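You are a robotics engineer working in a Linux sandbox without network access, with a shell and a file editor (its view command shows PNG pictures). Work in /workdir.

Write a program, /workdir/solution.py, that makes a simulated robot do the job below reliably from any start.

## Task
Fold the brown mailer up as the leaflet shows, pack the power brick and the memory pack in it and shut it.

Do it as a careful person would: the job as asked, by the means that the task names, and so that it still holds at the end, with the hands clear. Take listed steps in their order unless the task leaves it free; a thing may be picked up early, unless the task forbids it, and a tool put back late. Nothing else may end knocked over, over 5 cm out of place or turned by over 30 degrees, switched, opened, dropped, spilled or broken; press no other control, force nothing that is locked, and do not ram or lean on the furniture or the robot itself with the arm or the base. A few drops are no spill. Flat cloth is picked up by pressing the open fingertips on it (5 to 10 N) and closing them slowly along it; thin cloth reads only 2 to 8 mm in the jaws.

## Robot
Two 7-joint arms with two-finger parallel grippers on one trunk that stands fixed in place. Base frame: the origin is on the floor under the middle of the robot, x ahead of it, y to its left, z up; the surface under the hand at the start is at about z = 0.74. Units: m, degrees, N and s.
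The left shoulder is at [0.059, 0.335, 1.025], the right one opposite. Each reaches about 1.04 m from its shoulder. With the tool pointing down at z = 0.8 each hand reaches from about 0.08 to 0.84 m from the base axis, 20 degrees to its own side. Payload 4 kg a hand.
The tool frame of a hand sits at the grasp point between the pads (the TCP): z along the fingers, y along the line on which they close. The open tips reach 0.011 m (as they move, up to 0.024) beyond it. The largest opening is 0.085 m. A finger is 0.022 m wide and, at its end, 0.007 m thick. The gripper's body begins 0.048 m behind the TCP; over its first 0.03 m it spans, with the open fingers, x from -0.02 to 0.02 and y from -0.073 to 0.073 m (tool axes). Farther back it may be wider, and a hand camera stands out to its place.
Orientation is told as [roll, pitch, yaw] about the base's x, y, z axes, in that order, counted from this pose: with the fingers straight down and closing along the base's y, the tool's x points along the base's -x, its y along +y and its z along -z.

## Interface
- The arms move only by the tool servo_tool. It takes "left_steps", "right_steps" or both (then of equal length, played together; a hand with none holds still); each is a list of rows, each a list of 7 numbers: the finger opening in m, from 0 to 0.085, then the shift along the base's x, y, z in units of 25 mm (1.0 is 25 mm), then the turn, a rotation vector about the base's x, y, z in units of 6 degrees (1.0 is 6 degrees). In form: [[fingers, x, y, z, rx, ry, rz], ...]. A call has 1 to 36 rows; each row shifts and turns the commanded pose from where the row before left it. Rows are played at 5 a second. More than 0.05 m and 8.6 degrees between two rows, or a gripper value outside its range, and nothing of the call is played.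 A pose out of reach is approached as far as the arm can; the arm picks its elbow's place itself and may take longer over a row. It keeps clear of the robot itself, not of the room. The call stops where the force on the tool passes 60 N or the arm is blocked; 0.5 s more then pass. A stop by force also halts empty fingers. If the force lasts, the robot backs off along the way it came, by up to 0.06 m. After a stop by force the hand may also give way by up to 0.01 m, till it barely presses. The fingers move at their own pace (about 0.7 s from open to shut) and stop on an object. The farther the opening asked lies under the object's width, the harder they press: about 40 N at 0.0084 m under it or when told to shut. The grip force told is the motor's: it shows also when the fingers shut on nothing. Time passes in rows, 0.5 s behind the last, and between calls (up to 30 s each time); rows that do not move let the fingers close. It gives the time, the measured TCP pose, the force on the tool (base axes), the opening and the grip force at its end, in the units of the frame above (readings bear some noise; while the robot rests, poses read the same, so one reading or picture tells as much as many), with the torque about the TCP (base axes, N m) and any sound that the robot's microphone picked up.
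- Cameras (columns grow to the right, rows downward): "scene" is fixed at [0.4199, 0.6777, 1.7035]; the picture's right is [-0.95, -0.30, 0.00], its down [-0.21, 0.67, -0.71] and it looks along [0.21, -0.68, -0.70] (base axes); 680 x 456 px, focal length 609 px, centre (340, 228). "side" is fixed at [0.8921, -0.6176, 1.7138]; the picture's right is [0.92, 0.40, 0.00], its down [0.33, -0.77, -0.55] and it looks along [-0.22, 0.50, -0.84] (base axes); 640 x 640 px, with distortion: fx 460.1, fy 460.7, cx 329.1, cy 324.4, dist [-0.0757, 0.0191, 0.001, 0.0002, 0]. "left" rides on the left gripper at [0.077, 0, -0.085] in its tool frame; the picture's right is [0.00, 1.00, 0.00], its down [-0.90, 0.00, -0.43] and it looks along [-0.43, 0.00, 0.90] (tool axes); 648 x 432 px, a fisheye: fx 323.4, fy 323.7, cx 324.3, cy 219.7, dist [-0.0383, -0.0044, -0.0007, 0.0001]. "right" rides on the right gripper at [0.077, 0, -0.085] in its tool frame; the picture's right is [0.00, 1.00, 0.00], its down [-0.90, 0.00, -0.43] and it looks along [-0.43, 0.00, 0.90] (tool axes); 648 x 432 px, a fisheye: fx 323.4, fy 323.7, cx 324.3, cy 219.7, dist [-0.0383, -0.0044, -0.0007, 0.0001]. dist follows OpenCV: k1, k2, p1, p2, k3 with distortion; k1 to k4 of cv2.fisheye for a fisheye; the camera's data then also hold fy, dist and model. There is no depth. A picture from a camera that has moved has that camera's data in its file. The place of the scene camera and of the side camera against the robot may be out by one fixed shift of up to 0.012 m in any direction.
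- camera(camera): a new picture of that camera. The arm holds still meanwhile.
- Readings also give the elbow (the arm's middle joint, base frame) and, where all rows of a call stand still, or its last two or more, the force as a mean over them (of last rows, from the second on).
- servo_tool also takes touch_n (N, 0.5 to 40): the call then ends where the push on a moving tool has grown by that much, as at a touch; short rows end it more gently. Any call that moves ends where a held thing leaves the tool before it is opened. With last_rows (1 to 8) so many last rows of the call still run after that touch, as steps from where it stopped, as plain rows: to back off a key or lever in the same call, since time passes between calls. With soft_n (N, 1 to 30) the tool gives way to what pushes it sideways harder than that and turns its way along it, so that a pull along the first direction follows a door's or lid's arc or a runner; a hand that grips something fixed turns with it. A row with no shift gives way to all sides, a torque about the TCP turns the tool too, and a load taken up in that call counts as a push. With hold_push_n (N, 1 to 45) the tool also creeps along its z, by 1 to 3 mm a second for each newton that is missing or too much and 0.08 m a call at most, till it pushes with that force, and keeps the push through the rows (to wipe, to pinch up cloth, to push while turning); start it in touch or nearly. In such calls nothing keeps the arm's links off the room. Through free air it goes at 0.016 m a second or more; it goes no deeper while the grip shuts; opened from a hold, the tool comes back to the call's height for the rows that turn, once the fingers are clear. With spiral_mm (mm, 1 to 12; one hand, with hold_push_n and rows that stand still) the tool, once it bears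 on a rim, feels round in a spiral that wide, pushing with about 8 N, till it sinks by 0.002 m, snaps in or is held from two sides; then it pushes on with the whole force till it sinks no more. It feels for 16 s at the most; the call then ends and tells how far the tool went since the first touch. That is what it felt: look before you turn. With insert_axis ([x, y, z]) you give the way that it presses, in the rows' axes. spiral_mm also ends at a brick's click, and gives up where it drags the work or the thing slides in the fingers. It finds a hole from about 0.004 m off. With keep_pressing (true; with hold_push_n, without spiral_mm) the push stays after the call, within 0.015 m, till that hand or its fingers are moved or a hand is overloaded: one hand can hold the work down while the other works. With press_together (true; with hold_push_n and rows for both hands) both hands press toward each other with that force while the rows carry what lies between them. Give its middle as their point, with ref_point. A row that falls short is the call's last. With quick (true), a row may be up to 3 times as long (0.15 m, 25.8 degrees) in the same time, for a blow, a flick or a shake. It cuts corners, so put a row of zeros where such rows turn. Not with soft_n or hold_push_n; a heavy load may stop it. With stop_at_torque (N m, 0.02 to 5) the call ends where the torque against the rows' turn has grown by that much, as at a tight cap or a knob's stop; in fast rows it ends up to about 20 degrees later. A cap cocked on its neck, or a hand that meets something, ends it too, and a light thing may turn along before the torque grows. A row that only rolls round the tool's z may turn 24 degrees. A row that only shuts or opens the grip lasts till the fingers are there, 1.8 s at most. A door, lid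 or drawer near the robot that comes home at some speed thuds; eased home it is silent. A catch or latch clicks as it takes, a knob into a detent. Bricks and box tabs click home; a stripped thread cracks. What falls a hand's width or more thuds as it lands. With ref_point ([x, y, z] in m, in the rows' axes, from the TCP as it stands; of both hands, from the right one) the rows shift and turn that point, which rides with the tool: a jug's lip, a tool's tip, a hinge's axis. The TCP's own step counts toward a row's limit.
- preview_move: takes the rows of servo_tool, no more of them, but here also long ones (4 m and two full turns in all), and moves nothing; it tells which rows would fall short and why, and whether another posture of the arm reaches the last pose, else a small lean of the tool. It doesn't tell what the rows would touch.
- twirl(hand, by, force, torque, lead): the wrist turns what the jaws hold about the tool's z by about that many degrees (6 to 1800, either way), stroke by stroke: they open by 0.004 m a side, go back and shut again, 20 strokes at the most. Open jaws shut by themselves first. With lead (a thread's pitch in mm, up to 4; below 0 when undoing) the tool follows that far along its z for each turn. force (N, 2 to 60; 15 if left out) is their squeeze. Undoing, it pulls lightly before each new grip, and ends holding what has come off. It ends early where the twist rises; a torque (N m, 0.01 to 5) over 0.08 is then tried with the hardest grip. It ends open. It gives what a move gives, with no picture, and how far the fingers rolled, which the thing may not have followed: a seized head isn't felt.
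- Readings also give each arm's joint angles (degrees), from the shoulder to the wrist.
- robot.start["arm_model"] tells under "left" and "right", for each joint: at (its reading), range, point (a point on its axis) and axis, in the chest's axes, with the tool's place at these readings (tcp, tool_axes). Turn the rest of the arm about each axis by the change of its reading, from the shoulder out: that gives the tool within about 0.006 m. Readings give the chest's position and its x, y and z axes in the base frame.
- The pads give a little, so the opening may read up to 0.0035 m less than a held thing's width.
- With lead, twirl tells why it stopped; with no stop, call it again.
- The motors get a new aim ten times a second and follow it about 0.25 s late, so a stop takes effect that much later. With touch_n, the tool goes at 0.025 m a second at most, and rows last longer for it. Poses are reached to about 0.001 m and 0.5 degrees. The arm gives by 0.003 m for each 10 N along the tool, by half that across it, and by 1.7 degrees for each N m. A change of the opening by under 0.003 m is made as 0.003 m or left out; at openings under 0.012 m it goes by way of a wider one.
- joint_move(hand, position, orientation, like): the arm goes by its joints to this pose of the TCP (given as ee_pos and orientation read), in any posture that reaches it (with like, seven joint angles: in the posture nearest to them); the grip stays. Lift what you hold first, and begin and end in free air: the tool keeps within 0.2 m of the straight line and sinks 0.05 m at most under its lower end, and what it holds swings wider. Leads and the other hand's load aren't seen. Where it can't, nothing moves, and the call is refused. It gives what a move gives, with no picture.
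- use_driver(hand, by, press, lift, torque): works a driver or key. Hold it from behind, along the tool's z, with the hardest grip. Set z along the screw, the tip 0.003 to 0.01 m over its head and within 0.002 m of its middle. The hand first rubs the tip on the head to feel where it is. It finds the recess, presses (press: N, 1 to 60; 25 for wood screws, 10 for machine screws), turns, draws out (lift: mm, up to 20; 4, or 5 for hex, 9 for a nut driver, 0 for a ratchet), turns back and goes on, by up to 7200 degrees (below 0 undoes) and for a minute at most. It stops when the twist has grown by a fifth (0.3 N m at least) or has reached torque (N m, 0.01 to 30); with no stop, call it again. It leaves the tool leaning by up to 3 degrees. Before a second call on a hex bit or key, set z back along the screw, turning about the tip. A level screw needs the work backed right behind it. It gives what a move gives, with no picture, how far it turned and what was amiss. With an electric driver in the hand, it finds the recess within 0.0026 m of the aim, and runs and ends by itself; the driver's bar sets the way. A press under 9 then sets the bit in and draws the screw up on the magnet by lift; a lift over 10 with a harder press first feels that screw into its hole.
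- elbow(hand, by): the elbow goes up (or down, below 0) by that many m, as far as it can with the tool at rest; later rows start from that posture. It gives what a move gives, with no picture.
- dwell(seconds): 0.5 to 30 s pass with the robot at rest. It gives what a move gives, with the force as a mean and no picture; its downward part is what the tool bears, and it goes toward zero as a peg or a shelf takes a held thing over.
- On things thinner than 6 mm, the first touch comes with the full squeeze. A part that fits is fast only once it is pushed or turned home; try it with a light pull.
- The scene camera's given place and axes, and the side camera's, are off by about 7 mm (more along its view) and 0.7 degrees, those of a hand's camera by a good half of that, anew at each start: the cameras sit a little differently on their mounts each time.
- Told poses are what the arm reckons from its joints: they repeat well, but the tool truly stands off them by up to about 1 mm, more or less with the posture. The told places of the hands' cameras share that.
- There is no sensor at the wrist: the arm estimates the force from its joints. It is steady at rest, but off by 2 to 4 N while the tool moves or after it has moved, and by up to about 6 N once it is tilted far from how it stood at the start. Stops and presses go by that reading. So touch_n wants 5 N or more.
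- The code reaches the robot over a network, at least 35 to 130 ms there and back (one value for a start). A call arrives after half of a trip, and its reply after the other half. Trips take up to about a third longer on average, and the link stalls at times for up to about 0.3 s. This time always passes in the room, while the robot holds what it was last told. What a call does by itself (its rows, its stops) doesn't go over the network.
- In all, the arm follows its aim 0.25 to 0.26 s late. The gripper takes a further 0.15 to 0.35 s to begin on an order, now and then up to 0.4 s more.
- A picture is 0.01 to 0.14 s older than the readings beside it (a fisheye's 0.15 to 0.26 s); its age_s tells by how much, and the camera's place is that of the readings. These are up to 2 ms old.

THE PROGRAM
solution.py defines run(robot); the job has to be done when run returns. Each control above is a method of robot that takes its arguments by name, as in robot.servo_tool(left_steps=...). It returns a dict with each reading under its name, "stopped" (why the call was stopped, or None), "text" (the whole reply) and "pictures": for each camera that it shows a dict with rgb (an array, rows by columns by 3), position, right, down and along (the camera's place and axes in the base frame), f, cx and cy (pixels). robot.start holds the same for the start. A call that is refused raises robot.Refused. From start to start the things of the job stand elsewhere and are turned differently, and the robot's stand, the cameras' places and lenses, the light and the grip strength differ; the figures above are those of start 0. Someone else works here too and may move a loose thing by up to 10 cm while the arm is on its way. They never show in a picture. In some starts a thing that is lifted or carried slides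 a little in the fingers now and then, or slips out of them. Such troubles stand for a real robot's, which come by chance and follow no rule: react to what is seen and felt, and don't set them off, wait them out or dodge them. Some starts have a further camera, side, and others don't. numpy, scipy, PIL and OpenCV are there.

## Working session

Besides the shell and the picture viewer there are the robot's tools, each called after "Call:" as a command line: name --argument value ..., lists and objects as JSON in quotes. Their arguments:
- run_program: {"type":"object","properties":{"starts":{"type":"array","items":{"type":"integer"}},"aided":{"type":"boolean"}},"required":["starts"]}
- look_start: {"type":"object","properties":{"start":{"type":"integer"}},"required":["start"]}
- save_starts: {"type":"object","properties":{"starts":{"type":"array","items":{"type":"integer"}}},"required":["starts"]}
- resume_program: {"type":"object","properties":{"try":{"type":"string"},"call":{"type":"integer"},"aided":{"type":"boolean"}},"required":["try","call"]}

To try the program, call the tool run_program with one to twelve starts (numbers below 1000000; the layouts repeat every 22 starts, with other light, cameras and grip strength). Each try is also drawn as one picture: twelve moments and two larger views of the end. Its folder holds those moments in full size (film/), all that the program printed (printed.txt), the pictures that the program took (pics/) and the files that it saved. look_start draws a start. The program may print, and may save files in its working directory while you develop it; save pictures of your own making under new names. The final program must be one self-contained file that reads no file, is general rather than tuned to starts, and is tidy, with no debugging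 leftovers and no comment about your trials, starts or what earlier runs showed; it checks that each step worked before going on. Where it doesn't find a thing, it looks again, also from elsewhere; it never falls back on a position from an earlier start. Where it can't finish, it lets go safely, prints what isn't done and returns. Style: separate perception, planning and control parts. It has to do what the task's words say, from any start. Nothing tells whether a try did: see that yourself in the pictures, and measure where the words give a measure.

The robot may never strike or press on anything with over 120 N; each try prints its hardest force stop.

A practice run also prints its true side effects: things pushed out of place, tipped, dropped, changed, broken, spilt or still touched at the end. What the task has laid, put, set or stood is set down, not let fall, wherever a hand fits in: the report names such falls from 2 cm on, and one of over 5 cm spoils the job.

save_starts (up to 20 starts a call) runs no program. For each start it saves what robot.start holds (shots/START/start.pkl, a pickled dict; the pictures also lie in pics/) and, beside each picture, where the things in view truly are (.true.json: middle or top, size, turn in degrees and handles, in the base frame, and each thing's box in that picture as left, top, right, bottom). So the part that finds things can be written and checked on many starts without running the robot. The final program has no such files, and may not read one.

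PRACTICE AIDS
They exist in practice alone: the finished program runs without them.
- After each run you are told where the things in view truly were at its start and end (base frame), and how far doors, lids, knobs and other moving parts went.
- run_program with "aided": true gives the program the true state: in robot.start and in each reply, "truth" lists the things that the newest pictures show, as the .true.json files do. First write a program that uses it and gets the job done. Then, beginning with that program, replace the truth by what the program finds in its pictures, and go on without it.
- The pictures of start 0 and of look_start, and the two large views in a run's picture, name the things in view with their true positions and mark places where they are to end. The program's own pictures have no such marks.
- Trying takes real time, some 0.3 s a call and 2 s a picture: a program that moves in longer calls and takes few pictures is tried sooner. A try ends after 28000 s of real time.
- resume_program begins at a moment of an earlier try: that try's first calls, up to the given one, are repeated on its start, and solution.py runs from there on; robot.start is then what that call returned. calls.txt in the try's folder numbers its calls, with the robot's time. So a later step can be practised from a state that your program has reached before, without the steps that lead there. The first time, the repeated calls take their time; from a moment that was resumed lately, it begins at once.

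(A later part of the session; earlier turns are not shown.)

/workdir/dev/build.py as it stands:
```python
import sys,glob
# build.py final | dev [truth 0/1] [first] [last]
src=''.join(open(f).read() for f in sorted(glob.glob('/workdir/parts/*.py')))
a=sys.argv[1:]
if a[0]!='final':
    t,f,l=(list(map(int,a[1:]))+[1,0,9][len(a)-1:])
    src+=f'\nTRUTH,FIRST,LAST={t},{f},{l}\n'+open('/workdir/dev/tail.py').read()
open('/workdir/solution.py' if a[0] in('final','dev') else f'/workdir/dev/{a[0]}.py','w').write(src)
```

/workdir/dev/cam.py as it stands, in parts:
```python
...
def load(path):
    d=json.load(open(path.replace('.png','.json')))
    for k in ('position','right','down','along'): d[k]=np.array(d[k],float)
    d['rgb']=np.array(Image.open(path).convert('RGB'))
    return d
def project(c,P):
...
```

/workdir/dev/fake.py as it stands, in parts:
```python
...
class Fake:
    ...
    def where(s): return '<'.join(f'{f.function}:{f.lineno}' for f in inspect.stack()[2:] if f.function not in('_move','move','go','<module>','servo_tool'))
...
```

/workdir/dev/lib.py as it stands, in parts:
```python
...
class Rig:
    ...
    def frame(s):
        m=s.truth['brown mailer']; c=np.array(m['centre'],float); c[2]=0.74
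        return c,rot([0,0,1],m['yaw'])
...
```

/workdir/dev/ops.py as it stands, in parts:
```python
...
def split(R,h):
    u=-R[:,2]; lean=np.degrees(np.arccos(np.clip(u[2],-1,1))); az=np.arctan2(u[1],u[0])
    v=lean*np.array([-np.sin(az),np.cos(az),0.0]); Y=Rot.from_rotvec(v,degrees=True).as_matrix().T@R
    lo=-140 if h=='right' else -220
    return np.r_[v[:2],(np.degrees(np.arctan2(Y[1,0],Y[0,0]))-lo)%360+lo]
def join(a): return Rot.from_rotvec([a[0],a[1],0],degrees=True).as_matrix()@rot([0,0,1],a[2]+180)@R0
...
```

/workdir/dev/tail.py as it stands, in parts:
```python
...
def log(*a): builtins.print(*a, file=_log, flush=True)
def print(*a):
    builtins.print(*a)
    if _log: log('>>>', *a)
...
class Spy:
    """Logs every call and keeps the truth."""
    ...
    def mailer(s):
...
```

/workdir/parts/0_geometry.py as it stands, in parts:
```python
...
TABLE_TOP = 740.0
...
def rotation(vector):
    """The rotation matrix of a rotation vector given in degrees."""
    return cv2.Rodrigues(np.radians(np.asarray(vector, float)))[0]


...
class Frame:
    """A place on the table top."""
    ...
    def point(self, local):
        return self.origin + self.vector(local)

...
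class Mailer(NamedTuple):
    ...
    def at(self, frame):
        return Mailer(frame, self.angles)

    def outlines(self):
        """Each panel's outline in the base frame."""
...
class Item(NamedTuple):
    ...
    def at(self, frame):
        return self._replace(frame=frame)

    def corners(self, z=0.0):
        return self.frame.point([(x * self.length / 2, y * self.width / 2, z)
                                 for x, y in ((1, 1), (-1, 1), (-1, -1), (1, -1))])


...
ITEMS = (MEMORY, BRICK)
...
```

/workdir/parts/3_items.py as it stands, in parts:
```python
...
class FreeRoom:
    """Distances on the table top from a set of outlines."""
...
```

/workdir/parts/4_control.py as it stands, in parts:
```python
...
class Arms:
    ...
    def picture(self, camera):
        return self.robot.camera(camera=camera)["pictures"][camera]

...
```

View /workdir/view/a.png

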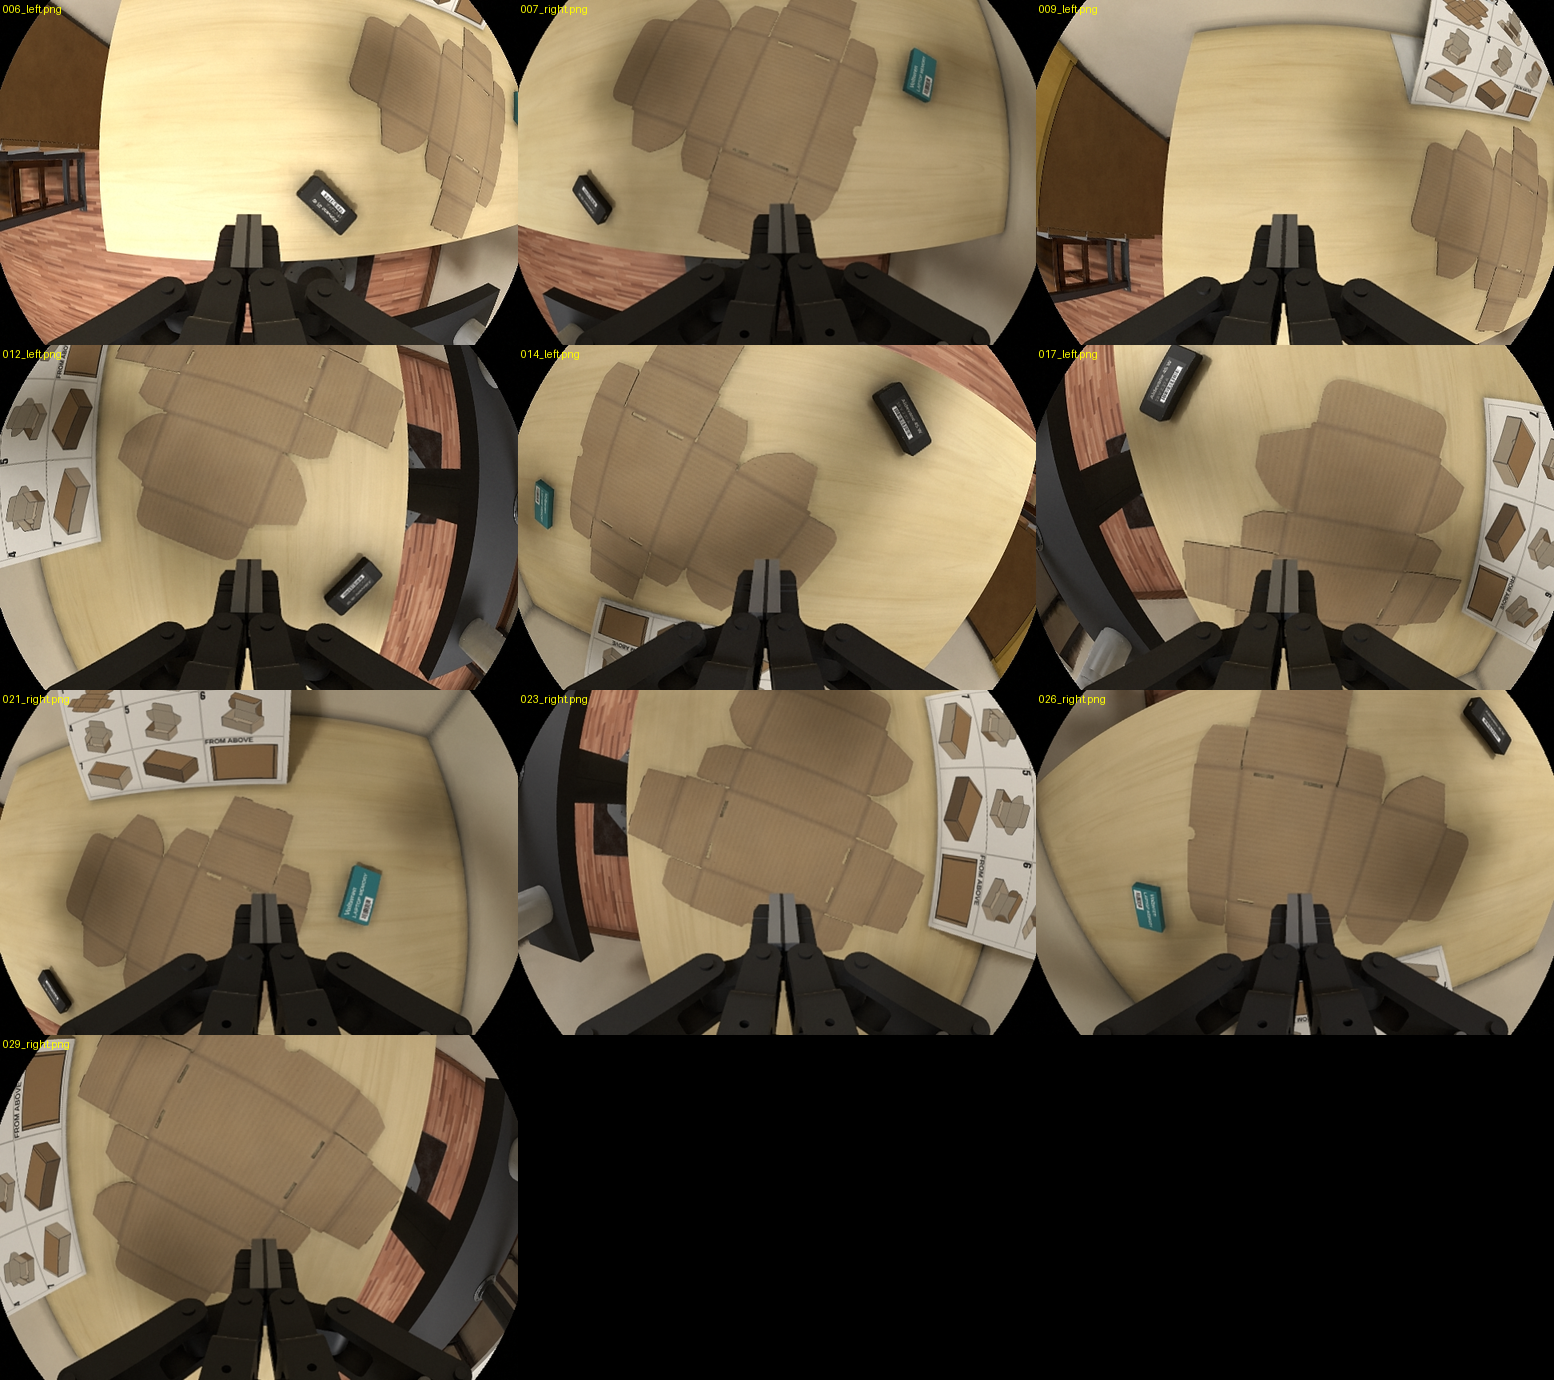

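```bash
cd /workdir; cat > dev/data.py <<'E'
"""Loads the pictures of a run with their truth."""
import sys,glob,json,os; sys.path.insert(0,'/workdir/dev')
import numpy as np, cam
os.system('python /workdir/dev/build.py sol 0')
import sol
from sol import *
class S_: pass
def looks(run):
    d=f'/workdir/runs/{run}'; L=[json.loads(l) for l in open(d+'/looks.jsonl')]
    fs=sorted(glob.glob(d+'/pics/*.png'),key=lambda p:int(p.split('/')[-1].split('_')[0])); fs=[f for f in fs if not f.split('/')[-1].startswith('000')]
    fs=fs[-len(L):] if len(fs)>len(L) else fs
    for l,f in zip(L,fs):
        assert l['camera'] in f.split('/')[-1]
        s=S_(); s.truth=l['truth']; l['mailer']=Spy.mailer(s); l['file']=f
        l['items']={i.name:i.at(Frame(*np.array(l['truth'][i.name]['centre'][:2])*1000,l['truth'][i.name]['yaw'])) for i in ITEMS if i.name in l['truth']}
    return L
def pic(l): return cam.load(l['file'])
E
python - <<'E'
import sys; sys.path.insert(0,'/workdir/dev')
from data import *
from builtins import print
for k in range(11):
    L=looks(f'050_start{k}'); M=L[-1]['mailer']; I=L[-1]['items']
    for j in (0,1,3,7):
        c=pic(L[j]); im=cv2.GaussianBlur(c['rgb'].astype(np.float32),(0,0),1)
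        def col(P):
            uv=cam.project(c,np.array(P)/1000); ok=(uv[:,0]>40)&(uv[:,0]<600)&(uv[:,1]>2)&(uv[:,1]<255); uv=uv[ok].astype(int)
            return im[uv[:,1],uv[:,0]]
        G=np.mgrid[-90:90:6,-120:290:6].reshape(2,-1).T; card=col(M.frame.point(np.c_[G,np.full(len(G),3)]))
        T=np.mgrid[480:800:8,-520:500:8].reshape(2,-1).T; room=FreeRoom(list(M.outlines().values())+[i.corners() for i in I.values()]); T=T[room.at(T)>20]; tab=col(np.c_[T,np.full(len(T),740)])
        f=lambda v:np.c_[np.log(v[:,0]/v[:,1]),np.log(v[:,2]/v[:,1]),np.log(v[:,1])]
        if len(card)<20: continue
        t=np.median(f(tab),0); q=lambda v:' '.join('%5.2f/%5.2f/%5.2f'%tuple(x) for x in np.percentile(f(v)-t,[3,50,97],axis=0).T)
        if j in (0,7): print(k,L[j]['camera'][0],np.round(t,2),'| T',q(tab),'| C',q(card))
E
```

```text
0 l [ 0.08 -0.28  5.39] | T -0.03/ 0.00/ 0.04 -0.05/ 0.00/ 0.05 -0.28/ 0.00/ 0.06 | C  0.07/ 0.09/ 0.11 -0.06/-0.04/-0.02 -0.68/-0.48/-0.41
0 r [ 0.11 -0.31  5.08] | T -0.01/-0.00/ 0.01 -0.02/ 0.00/ 0.01 -0.02/ 0.00/ 0.01 | C  0.04/ 0.06/ 0.08 -0.03/-0.00/ 0.02 -0.56/-0.35/-0.26
1 l [ 0.1  -0.26  5.35] | T -0.02/ 0.00/ 0.02 -0.02/ 0.00/ 0.04 -0.18/-0.00/ 0.09 | C  0.08/ 0.10/ 0.12 -0.08/-0.04/-0.01 -0.89/-0.64/-0.53
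1 r [ 0.11 -0.3   5.17] | T -0.01/ 0.00/ 0.01 -0.01/ 0.00/ 0.02 -0.03/ 0.00/ 0.02 | C  0.07/ 0.08/ 0.10 -0.07/-0.02/ 0.01 -0.69/-0.45/-0.33
2 l [ 0.08 -0.28  5.44] | T -0.04/ 0.00/ 0.05 -0.06/-0.00/ 0.09 -0.34/ 0.00/ 0.06 | C  0.08/ 0.09/ 0.13 -0.10/-0.04/ 0.00 -0.81/-0.45/-0.29
2 r [ 0.08 -0.26  5.41] | T -0.00/ 0.00/ 0.00 -0.01/ 0.00/ 0.01 -0.02/ 0.00/ 0.02 | C  0.06/ 0.07/ 0.11 -0.07/-0.01/ 0.02 -0.80/-0.42/-0.25
3 l [ 0.1  -0.29  5.43] | T -0.08/ 0.00/ 0.03 -0.05/-0.00/ 0.04 -0.29/ 0.00/ 0.09 | C  0.06/ 0.08/ 0.11 -0.06/-0.02/-0.00 -0.83/-0.52/-0.35
3 r [ 0.13 -0.32  5.  ] | T -0.01/ 0.00/ 0.01 -0.02/ 0.00/ 0.01 -0.04/ 0.00/ 0.02 | C  0.05/ 0.07/ 0.09 -0.04/ 0.00/ 0.02 -0.60/-0.30/-0.18
4 l [ 0.1  -0.29  4.77] | T -0.02/ 0.00/ 0.03 -0.05/ 0.00/ 0.06 -0.28/ 0.00/ 0.37 | C  0.03/ 0.05/ 0.08 -0.03/ 0.03/ 0.05 -0.52/-0.13/-0.02
4 r [-0.02 -0.23  4.77] | T -0.02/ 0.00/ 0.02 -0.04/ 0.00/ 0.06 -0.19/ 0.00/ 0.29 | C  0.02/ 0.04/ 0.06  0.02/ 0.05/ 0.07 -0.39/-0.05/ 0.04
5 l [ 0.09 -0.26  5.32] | T -0.04/ 0.00/ 0.03 -0.05/ 0.00/ 0.06 -0.36/ 0.00/ 0.10 | C  0.07/ 0.09/ 0.11 -0.05/-0.03/-0.01 -0.66/-0.53/-0.42
5 r [ 0.16 -0.34  4.93] | T -0.01/ 0.00/ 0.03 -0.04/ 0.00/ 0.02 -0.21/ 0.00/ 0.12 | C  0.04/ 0.06/ 0.08  0.01/ 0.03/ 0.05 -0.32/-0.19/-0.07
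6 l [ 0.11 -0.25  5.2 ] | T -0.01/ 0.00/ 0.02 -0.05/ 0.00/ 0.03 -0.24/ 0.00/ 0.12 | C  0.06/ 0.08/ 0.11 -0.07/-0.03/ 0.01 -0.87/-0.59/-0.30
6 r [ 0.11 -0.26  5.08] | T -0.01/ 0.00/ 0.03 -0.05/ 0.00/ 0.03 -0.32/-0.00/ 0.07 | C  0.05/ 0.08/ 0.10 -0.07/-0.01/ 0.03 -0.84/-0.50/-0.19
7 l [ 0.   -0.24  5.54] | T -0.00/ 0.00/ 0.09 -0.06/ 0.00/ 0.13 -0.20/ 0.00/ 0.00 | C  0.14/ 0.16/ 0.19 -0.12/-0.09/-0.05 -0.80/-0.60/-0.43
7 r [ 0.09 -0.29  5.37] | T -0.00/ 0.00/ 0.01 -0.02/ 0.00/ 0.01 -0.03/ 0.00/ 0.02 | C  0.04/ 0.06/ 0.09 -0.05/-0.02/ 0.01 -0.61/-0.39/-0.21
8 l [ 0.13 -0.32  5.08] | T -0.02/ 0.00/ 0.03 -0.05/ 0.00/ 0.05 -0.28/ 0.00/ 0.18 | C  0.05/ 0.07/ 0.10 -0.05/-0.00/ 0.02 -0.82/-0.47/-0.22
8 r [ 0.13 -0.33  5.02] | T -0.00/ 0.00/ 0.01 -0.03/ 0.00/ 0.01 -0.04/ 0.00/ 0.02 | C  0.06/ 0.08/ 0.10 -0.07/-0.02/ 0.01 -0.83/-0.43/-0.23
9 l [ 0.15 -0.32  5.34] | T -0.04/ 0.00/ 0.03 -0.04/ 0.00/ 0.03 -0.25/-0.00/ 0.09 | C  0.07/ 0.10/ 0.12 -0.07/-0.04/-0.01 -0.80/-0.56/-0.44
9 r [ 0.15 -0.34  5.  ] | T -0.01/ 0.00/ 0.01 -0.02/-0.00/ 0.03 -0.11/ 0.00/ 0.13 | C  0.06/ 0.08/ 0.10 -0.04/-0.01/ 0.02 -0.62/-0.37/-0.21
10 l [ 0.08 -0.19  5.27] | T -0.02/ 0.00/ 0.02 -0.05/ 0.00/ 0.04 -0.26/ 0.00/ 0.10 | C  0.06/ 0.09/ 0.11 -0.09/-0.03/-0.00 -0.92/-0.64/-0.41
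10 r [ 0.07 -0.25  5.02] | T -0.01/-0.00/ 0.01 -0.03/ 0.00/ 0.04 -0.16/ 0.00/ 0.18 | C  0.05/ 0.07/ 0.09 -0.05/ 0.00/ 0.03 -0.73/-0.46/-0.20
```

```bash
cd /workdir; python - <<'E'
import sys; sys.path.insert(0,'/workdir/dev')
from data import *
from builtins import print
rows=[]
for k,j in ((4,7),(7,0),(5,8)):
    L=looks(f'050_start{k}'); c=pic(L[j]); im=cv2.GaussianBlur(c['rgb'].astype(np.float32),(0,0),0.7)+4
    lg=np.log(im); d=lg[...,0]-lg[...,1]+0.55*(lg[...,2]-lg[...,1])
    T=np.mgrid[480:800:8,-520:500:8].reshape(2,-1).T; uv=cam.project(c,np.c_[T,np.full(len(T),740)]/1000); ok=(uv[:,0]>40)&(uv[:,0]<600)&(uv[:,1]>2)&(uv[:,1]<255); uv=uv[ok].astype(int)
    t=np.percentile(d[uv[:,1],uv[:,0]],20); print(t)
    g=np.clip((d-t)*1500+64,0,255).astype(np.uint8)
    rows.append(np.hstack([c['rgb'],np.dstack([g]*3)])[:340])
cv2.imwrite('view/a.png',np.vstack(rows)[...,::-1])
E
```

```text
-0.120162845
-0.10877
-0.018689152
```

View /workdir/view/a.png

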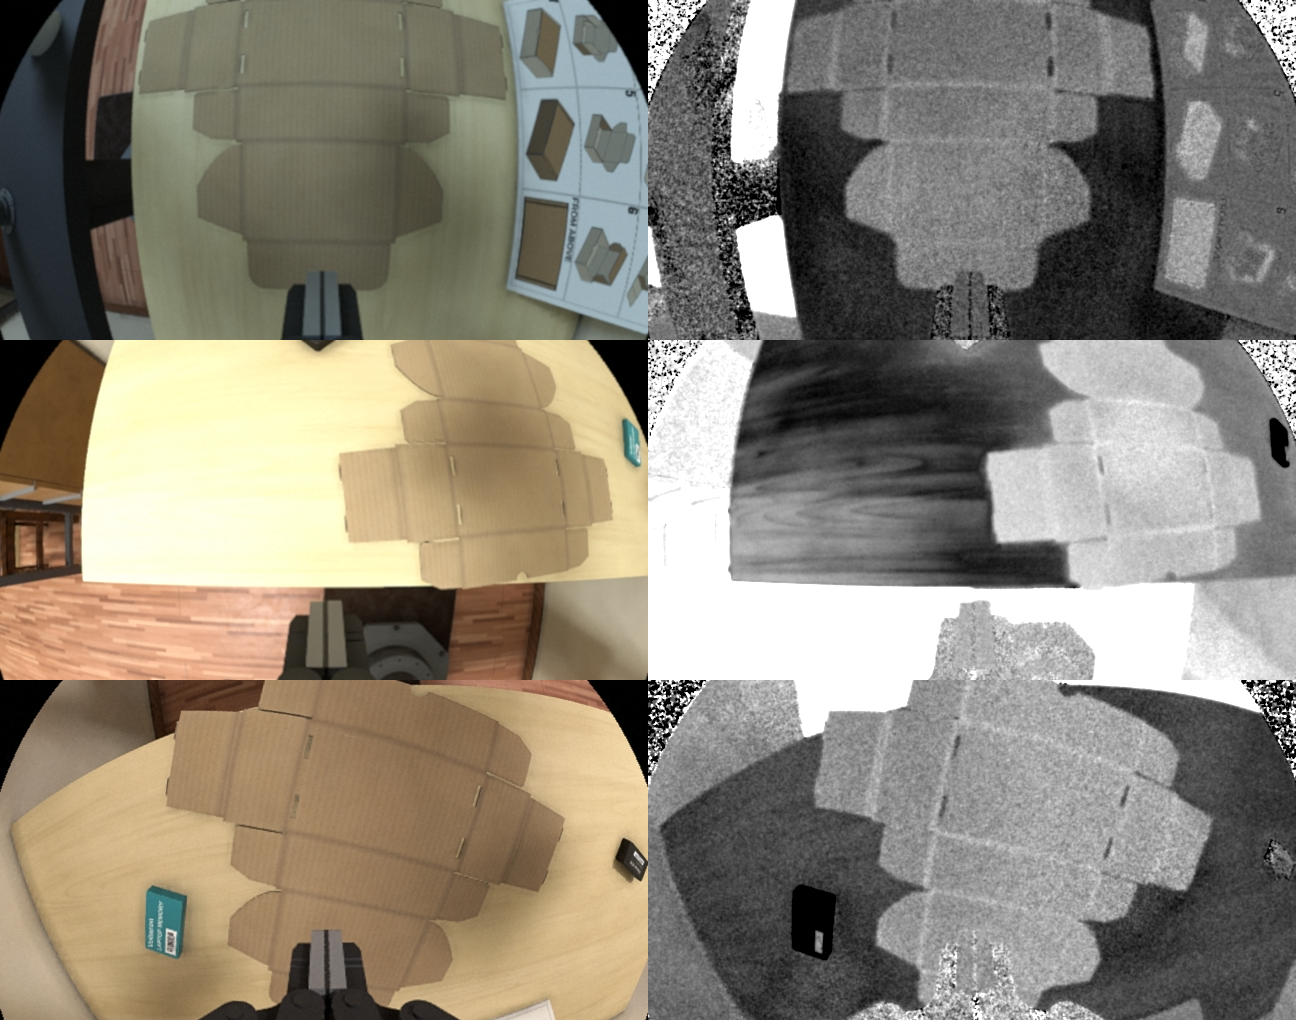

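```bash
cd /workdir; cat > parts/1_perception.py <<'E'


# ======================================================================================
# Perception: pictures
# ======================================================================================

def ramp(values, zero, one):
    return np.clip((values - zero) / (one - zero), 0, 1)


def table_grid(cell, x=(240, 1200), y=(-850, 850), z=0.0):
    grid = np.mgrid[x[0]:x[1]:cell, y[0]:y[1]:cell].transpose(1, 2, 0)
    return np.dstack([grid, np.full(grid.shape[:2], TABLE_TOP + z)])


class View:
    """A hand camera's picture, with its colours told relative to the table's."""

    def __init__(self, hand, picture, mount):
        self.hand, self.mount = hand, mount
        self.told_place = 1000 * np.array(picture["position"], float)
        self.told_axes = np.array([picture[axis] for axis in ("right", "down", "along")], float)
        self.focal = np.array([picture["f"], picture["fy"]])
        self.centre = np.array([picture["cx"], picture["cy"]])
        self.distortion = np.r_[picture["dist"][::-1], 1]
        rgb = cv2.GaussianBlur(picture["rgb"].astype(np.float32), (0, 0), 0.7)
        red, green, blue = np.log(rgb + 4).transpose(2, 0, 1)
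        self.light, self.warmth = green, red - blue
        self.redness = red - green + 0.55 * (blue - green)
        self.level_colours(rgb[..., 0] > 246)

    def level_colours(self, glaring):
        def smooth(image):
            return cv2.GaussianBlur(image, (0, 0), 1.5)

        pixels = self.pixels(table_grid(6, (470, 780), (-520, 500)).reshape(-1, 3))
        light, warmth, redness, glare = (self.read(smooth(image), pixels) for image in (
            self.light, self.warmth, self.redness, glaring.astype(np.float32)))
        lit = light > np.nanpercentile(light, 80) - 0.9
        wooden = lit & (warmth > np.percentile(warmth[lit], 70) - 0.15) & (glare < 0.05)
        self.redness -= np.percentile(redness[wooden], 5) + 0.008
        wooden &= self.read(self.redness, pixels) < 0.025
        self.light -= np.median(light[wooden])
        self.warmth -= np.median(warmth[wooden])
        light, warmth, redness = map(smooth, (self.light, self.warmth, self.redness))
        warm = ramp(warmth, -0.17, -0.11) * ramp(light, -1.7, -1.4)
        self.wood = np.maximum(warm * ramp(redness, 0.045, 0.025), glaring * ramp(warmth, -0.35, -0.3))
        self.card = warm * ramp(redness, 0.025, 0.045) * ramp(redness, 0.2, 0.16) * ~glaring
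        self.pale = ramp(warmth, -0.13, -0.2) * ramp(light, -0.9, -0.7) * ramp(redness, -0.1, -0.05) * ~glaring
        self.teal = ramp(redness, -0.12, -0.25) * ramp(warmth, -0.4, -0.6) * ramp(light, -2.2, -1.8)
        self.black = ramp(light, -0.8, -1.2) * (1 - self.teal)

    @property
    def place(self):
        return self.told_place + self.mount[:3] @ self.told_axes

    def pixels(self, points):
        """Where points of the base frame show in the picture."""
        rays = (points - self.place) @ (rotation(self.mount[3:]) @ self.told_axes).T
        aside = np.maximum(np.hypot(rays[..., 0], rays[..., 1]), 1e-9)
        angle = np.minimum(np.arctan2(aside, rays[..., 2]), 1.5)
        scale = angle * np.polyval(self.distortion, angle ** 2) / aside
        return self.centre + self.focal * rays[..., :2] * scale[..., None]

    def read(self, image, pixels):
        """Values of an image at these pixels; NaN outside the part that shows the room."""
        column, row = pixels[..., 0], pixels[..., 1]
        values = ndimage.map_coordinates(image, [row, column], order=1, cval=np.nan)
        rim = np.hypot(column - self.centre[0], row - self.centre[1]) > 0.96 * self.centre[0]
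        return np.where(rim | (row > 330), np.nan, values)


class Eyes:
    pass
E
python - <<'E'
import sys; sys.path.insert(0,'/workdir/dev')
from data import *
from builtins import print
import warnings; warnings.simplefilter('ignore')
tiles=[]
G=table_grid(4)
for k in range(11):
    L=looks(f'050_start{k}'); V=[View(l['camera'],pic(l),np.zeros(6)) for l in L]
    m=lambda n:np.nanmean([v.read(getattr(v,n),v.pixels(G)) for v in V],0)
    w,c,p,t,b=map(m,('wood','card','pale','teal','black'))
    im=np.nan_to_num(w[...,None]*[230,220,60]+c[...,None]*[170,70,20]+p[...,None]*[255,255,255]+t[...,None]*[0,255,255]+b[...,None]*[0,0,200])
    tiles.append(np.clip(im,0,255).astype(np.uint8)[::-1,::-1])
tiles.append(tiles[0]*0)
cv2.imwrite('view/a.png',np.vstack([np.hstack(tiles[i:i+3]) for i in range(0,12,3)])[...,::-1])
E
```

```text
(no output)
```

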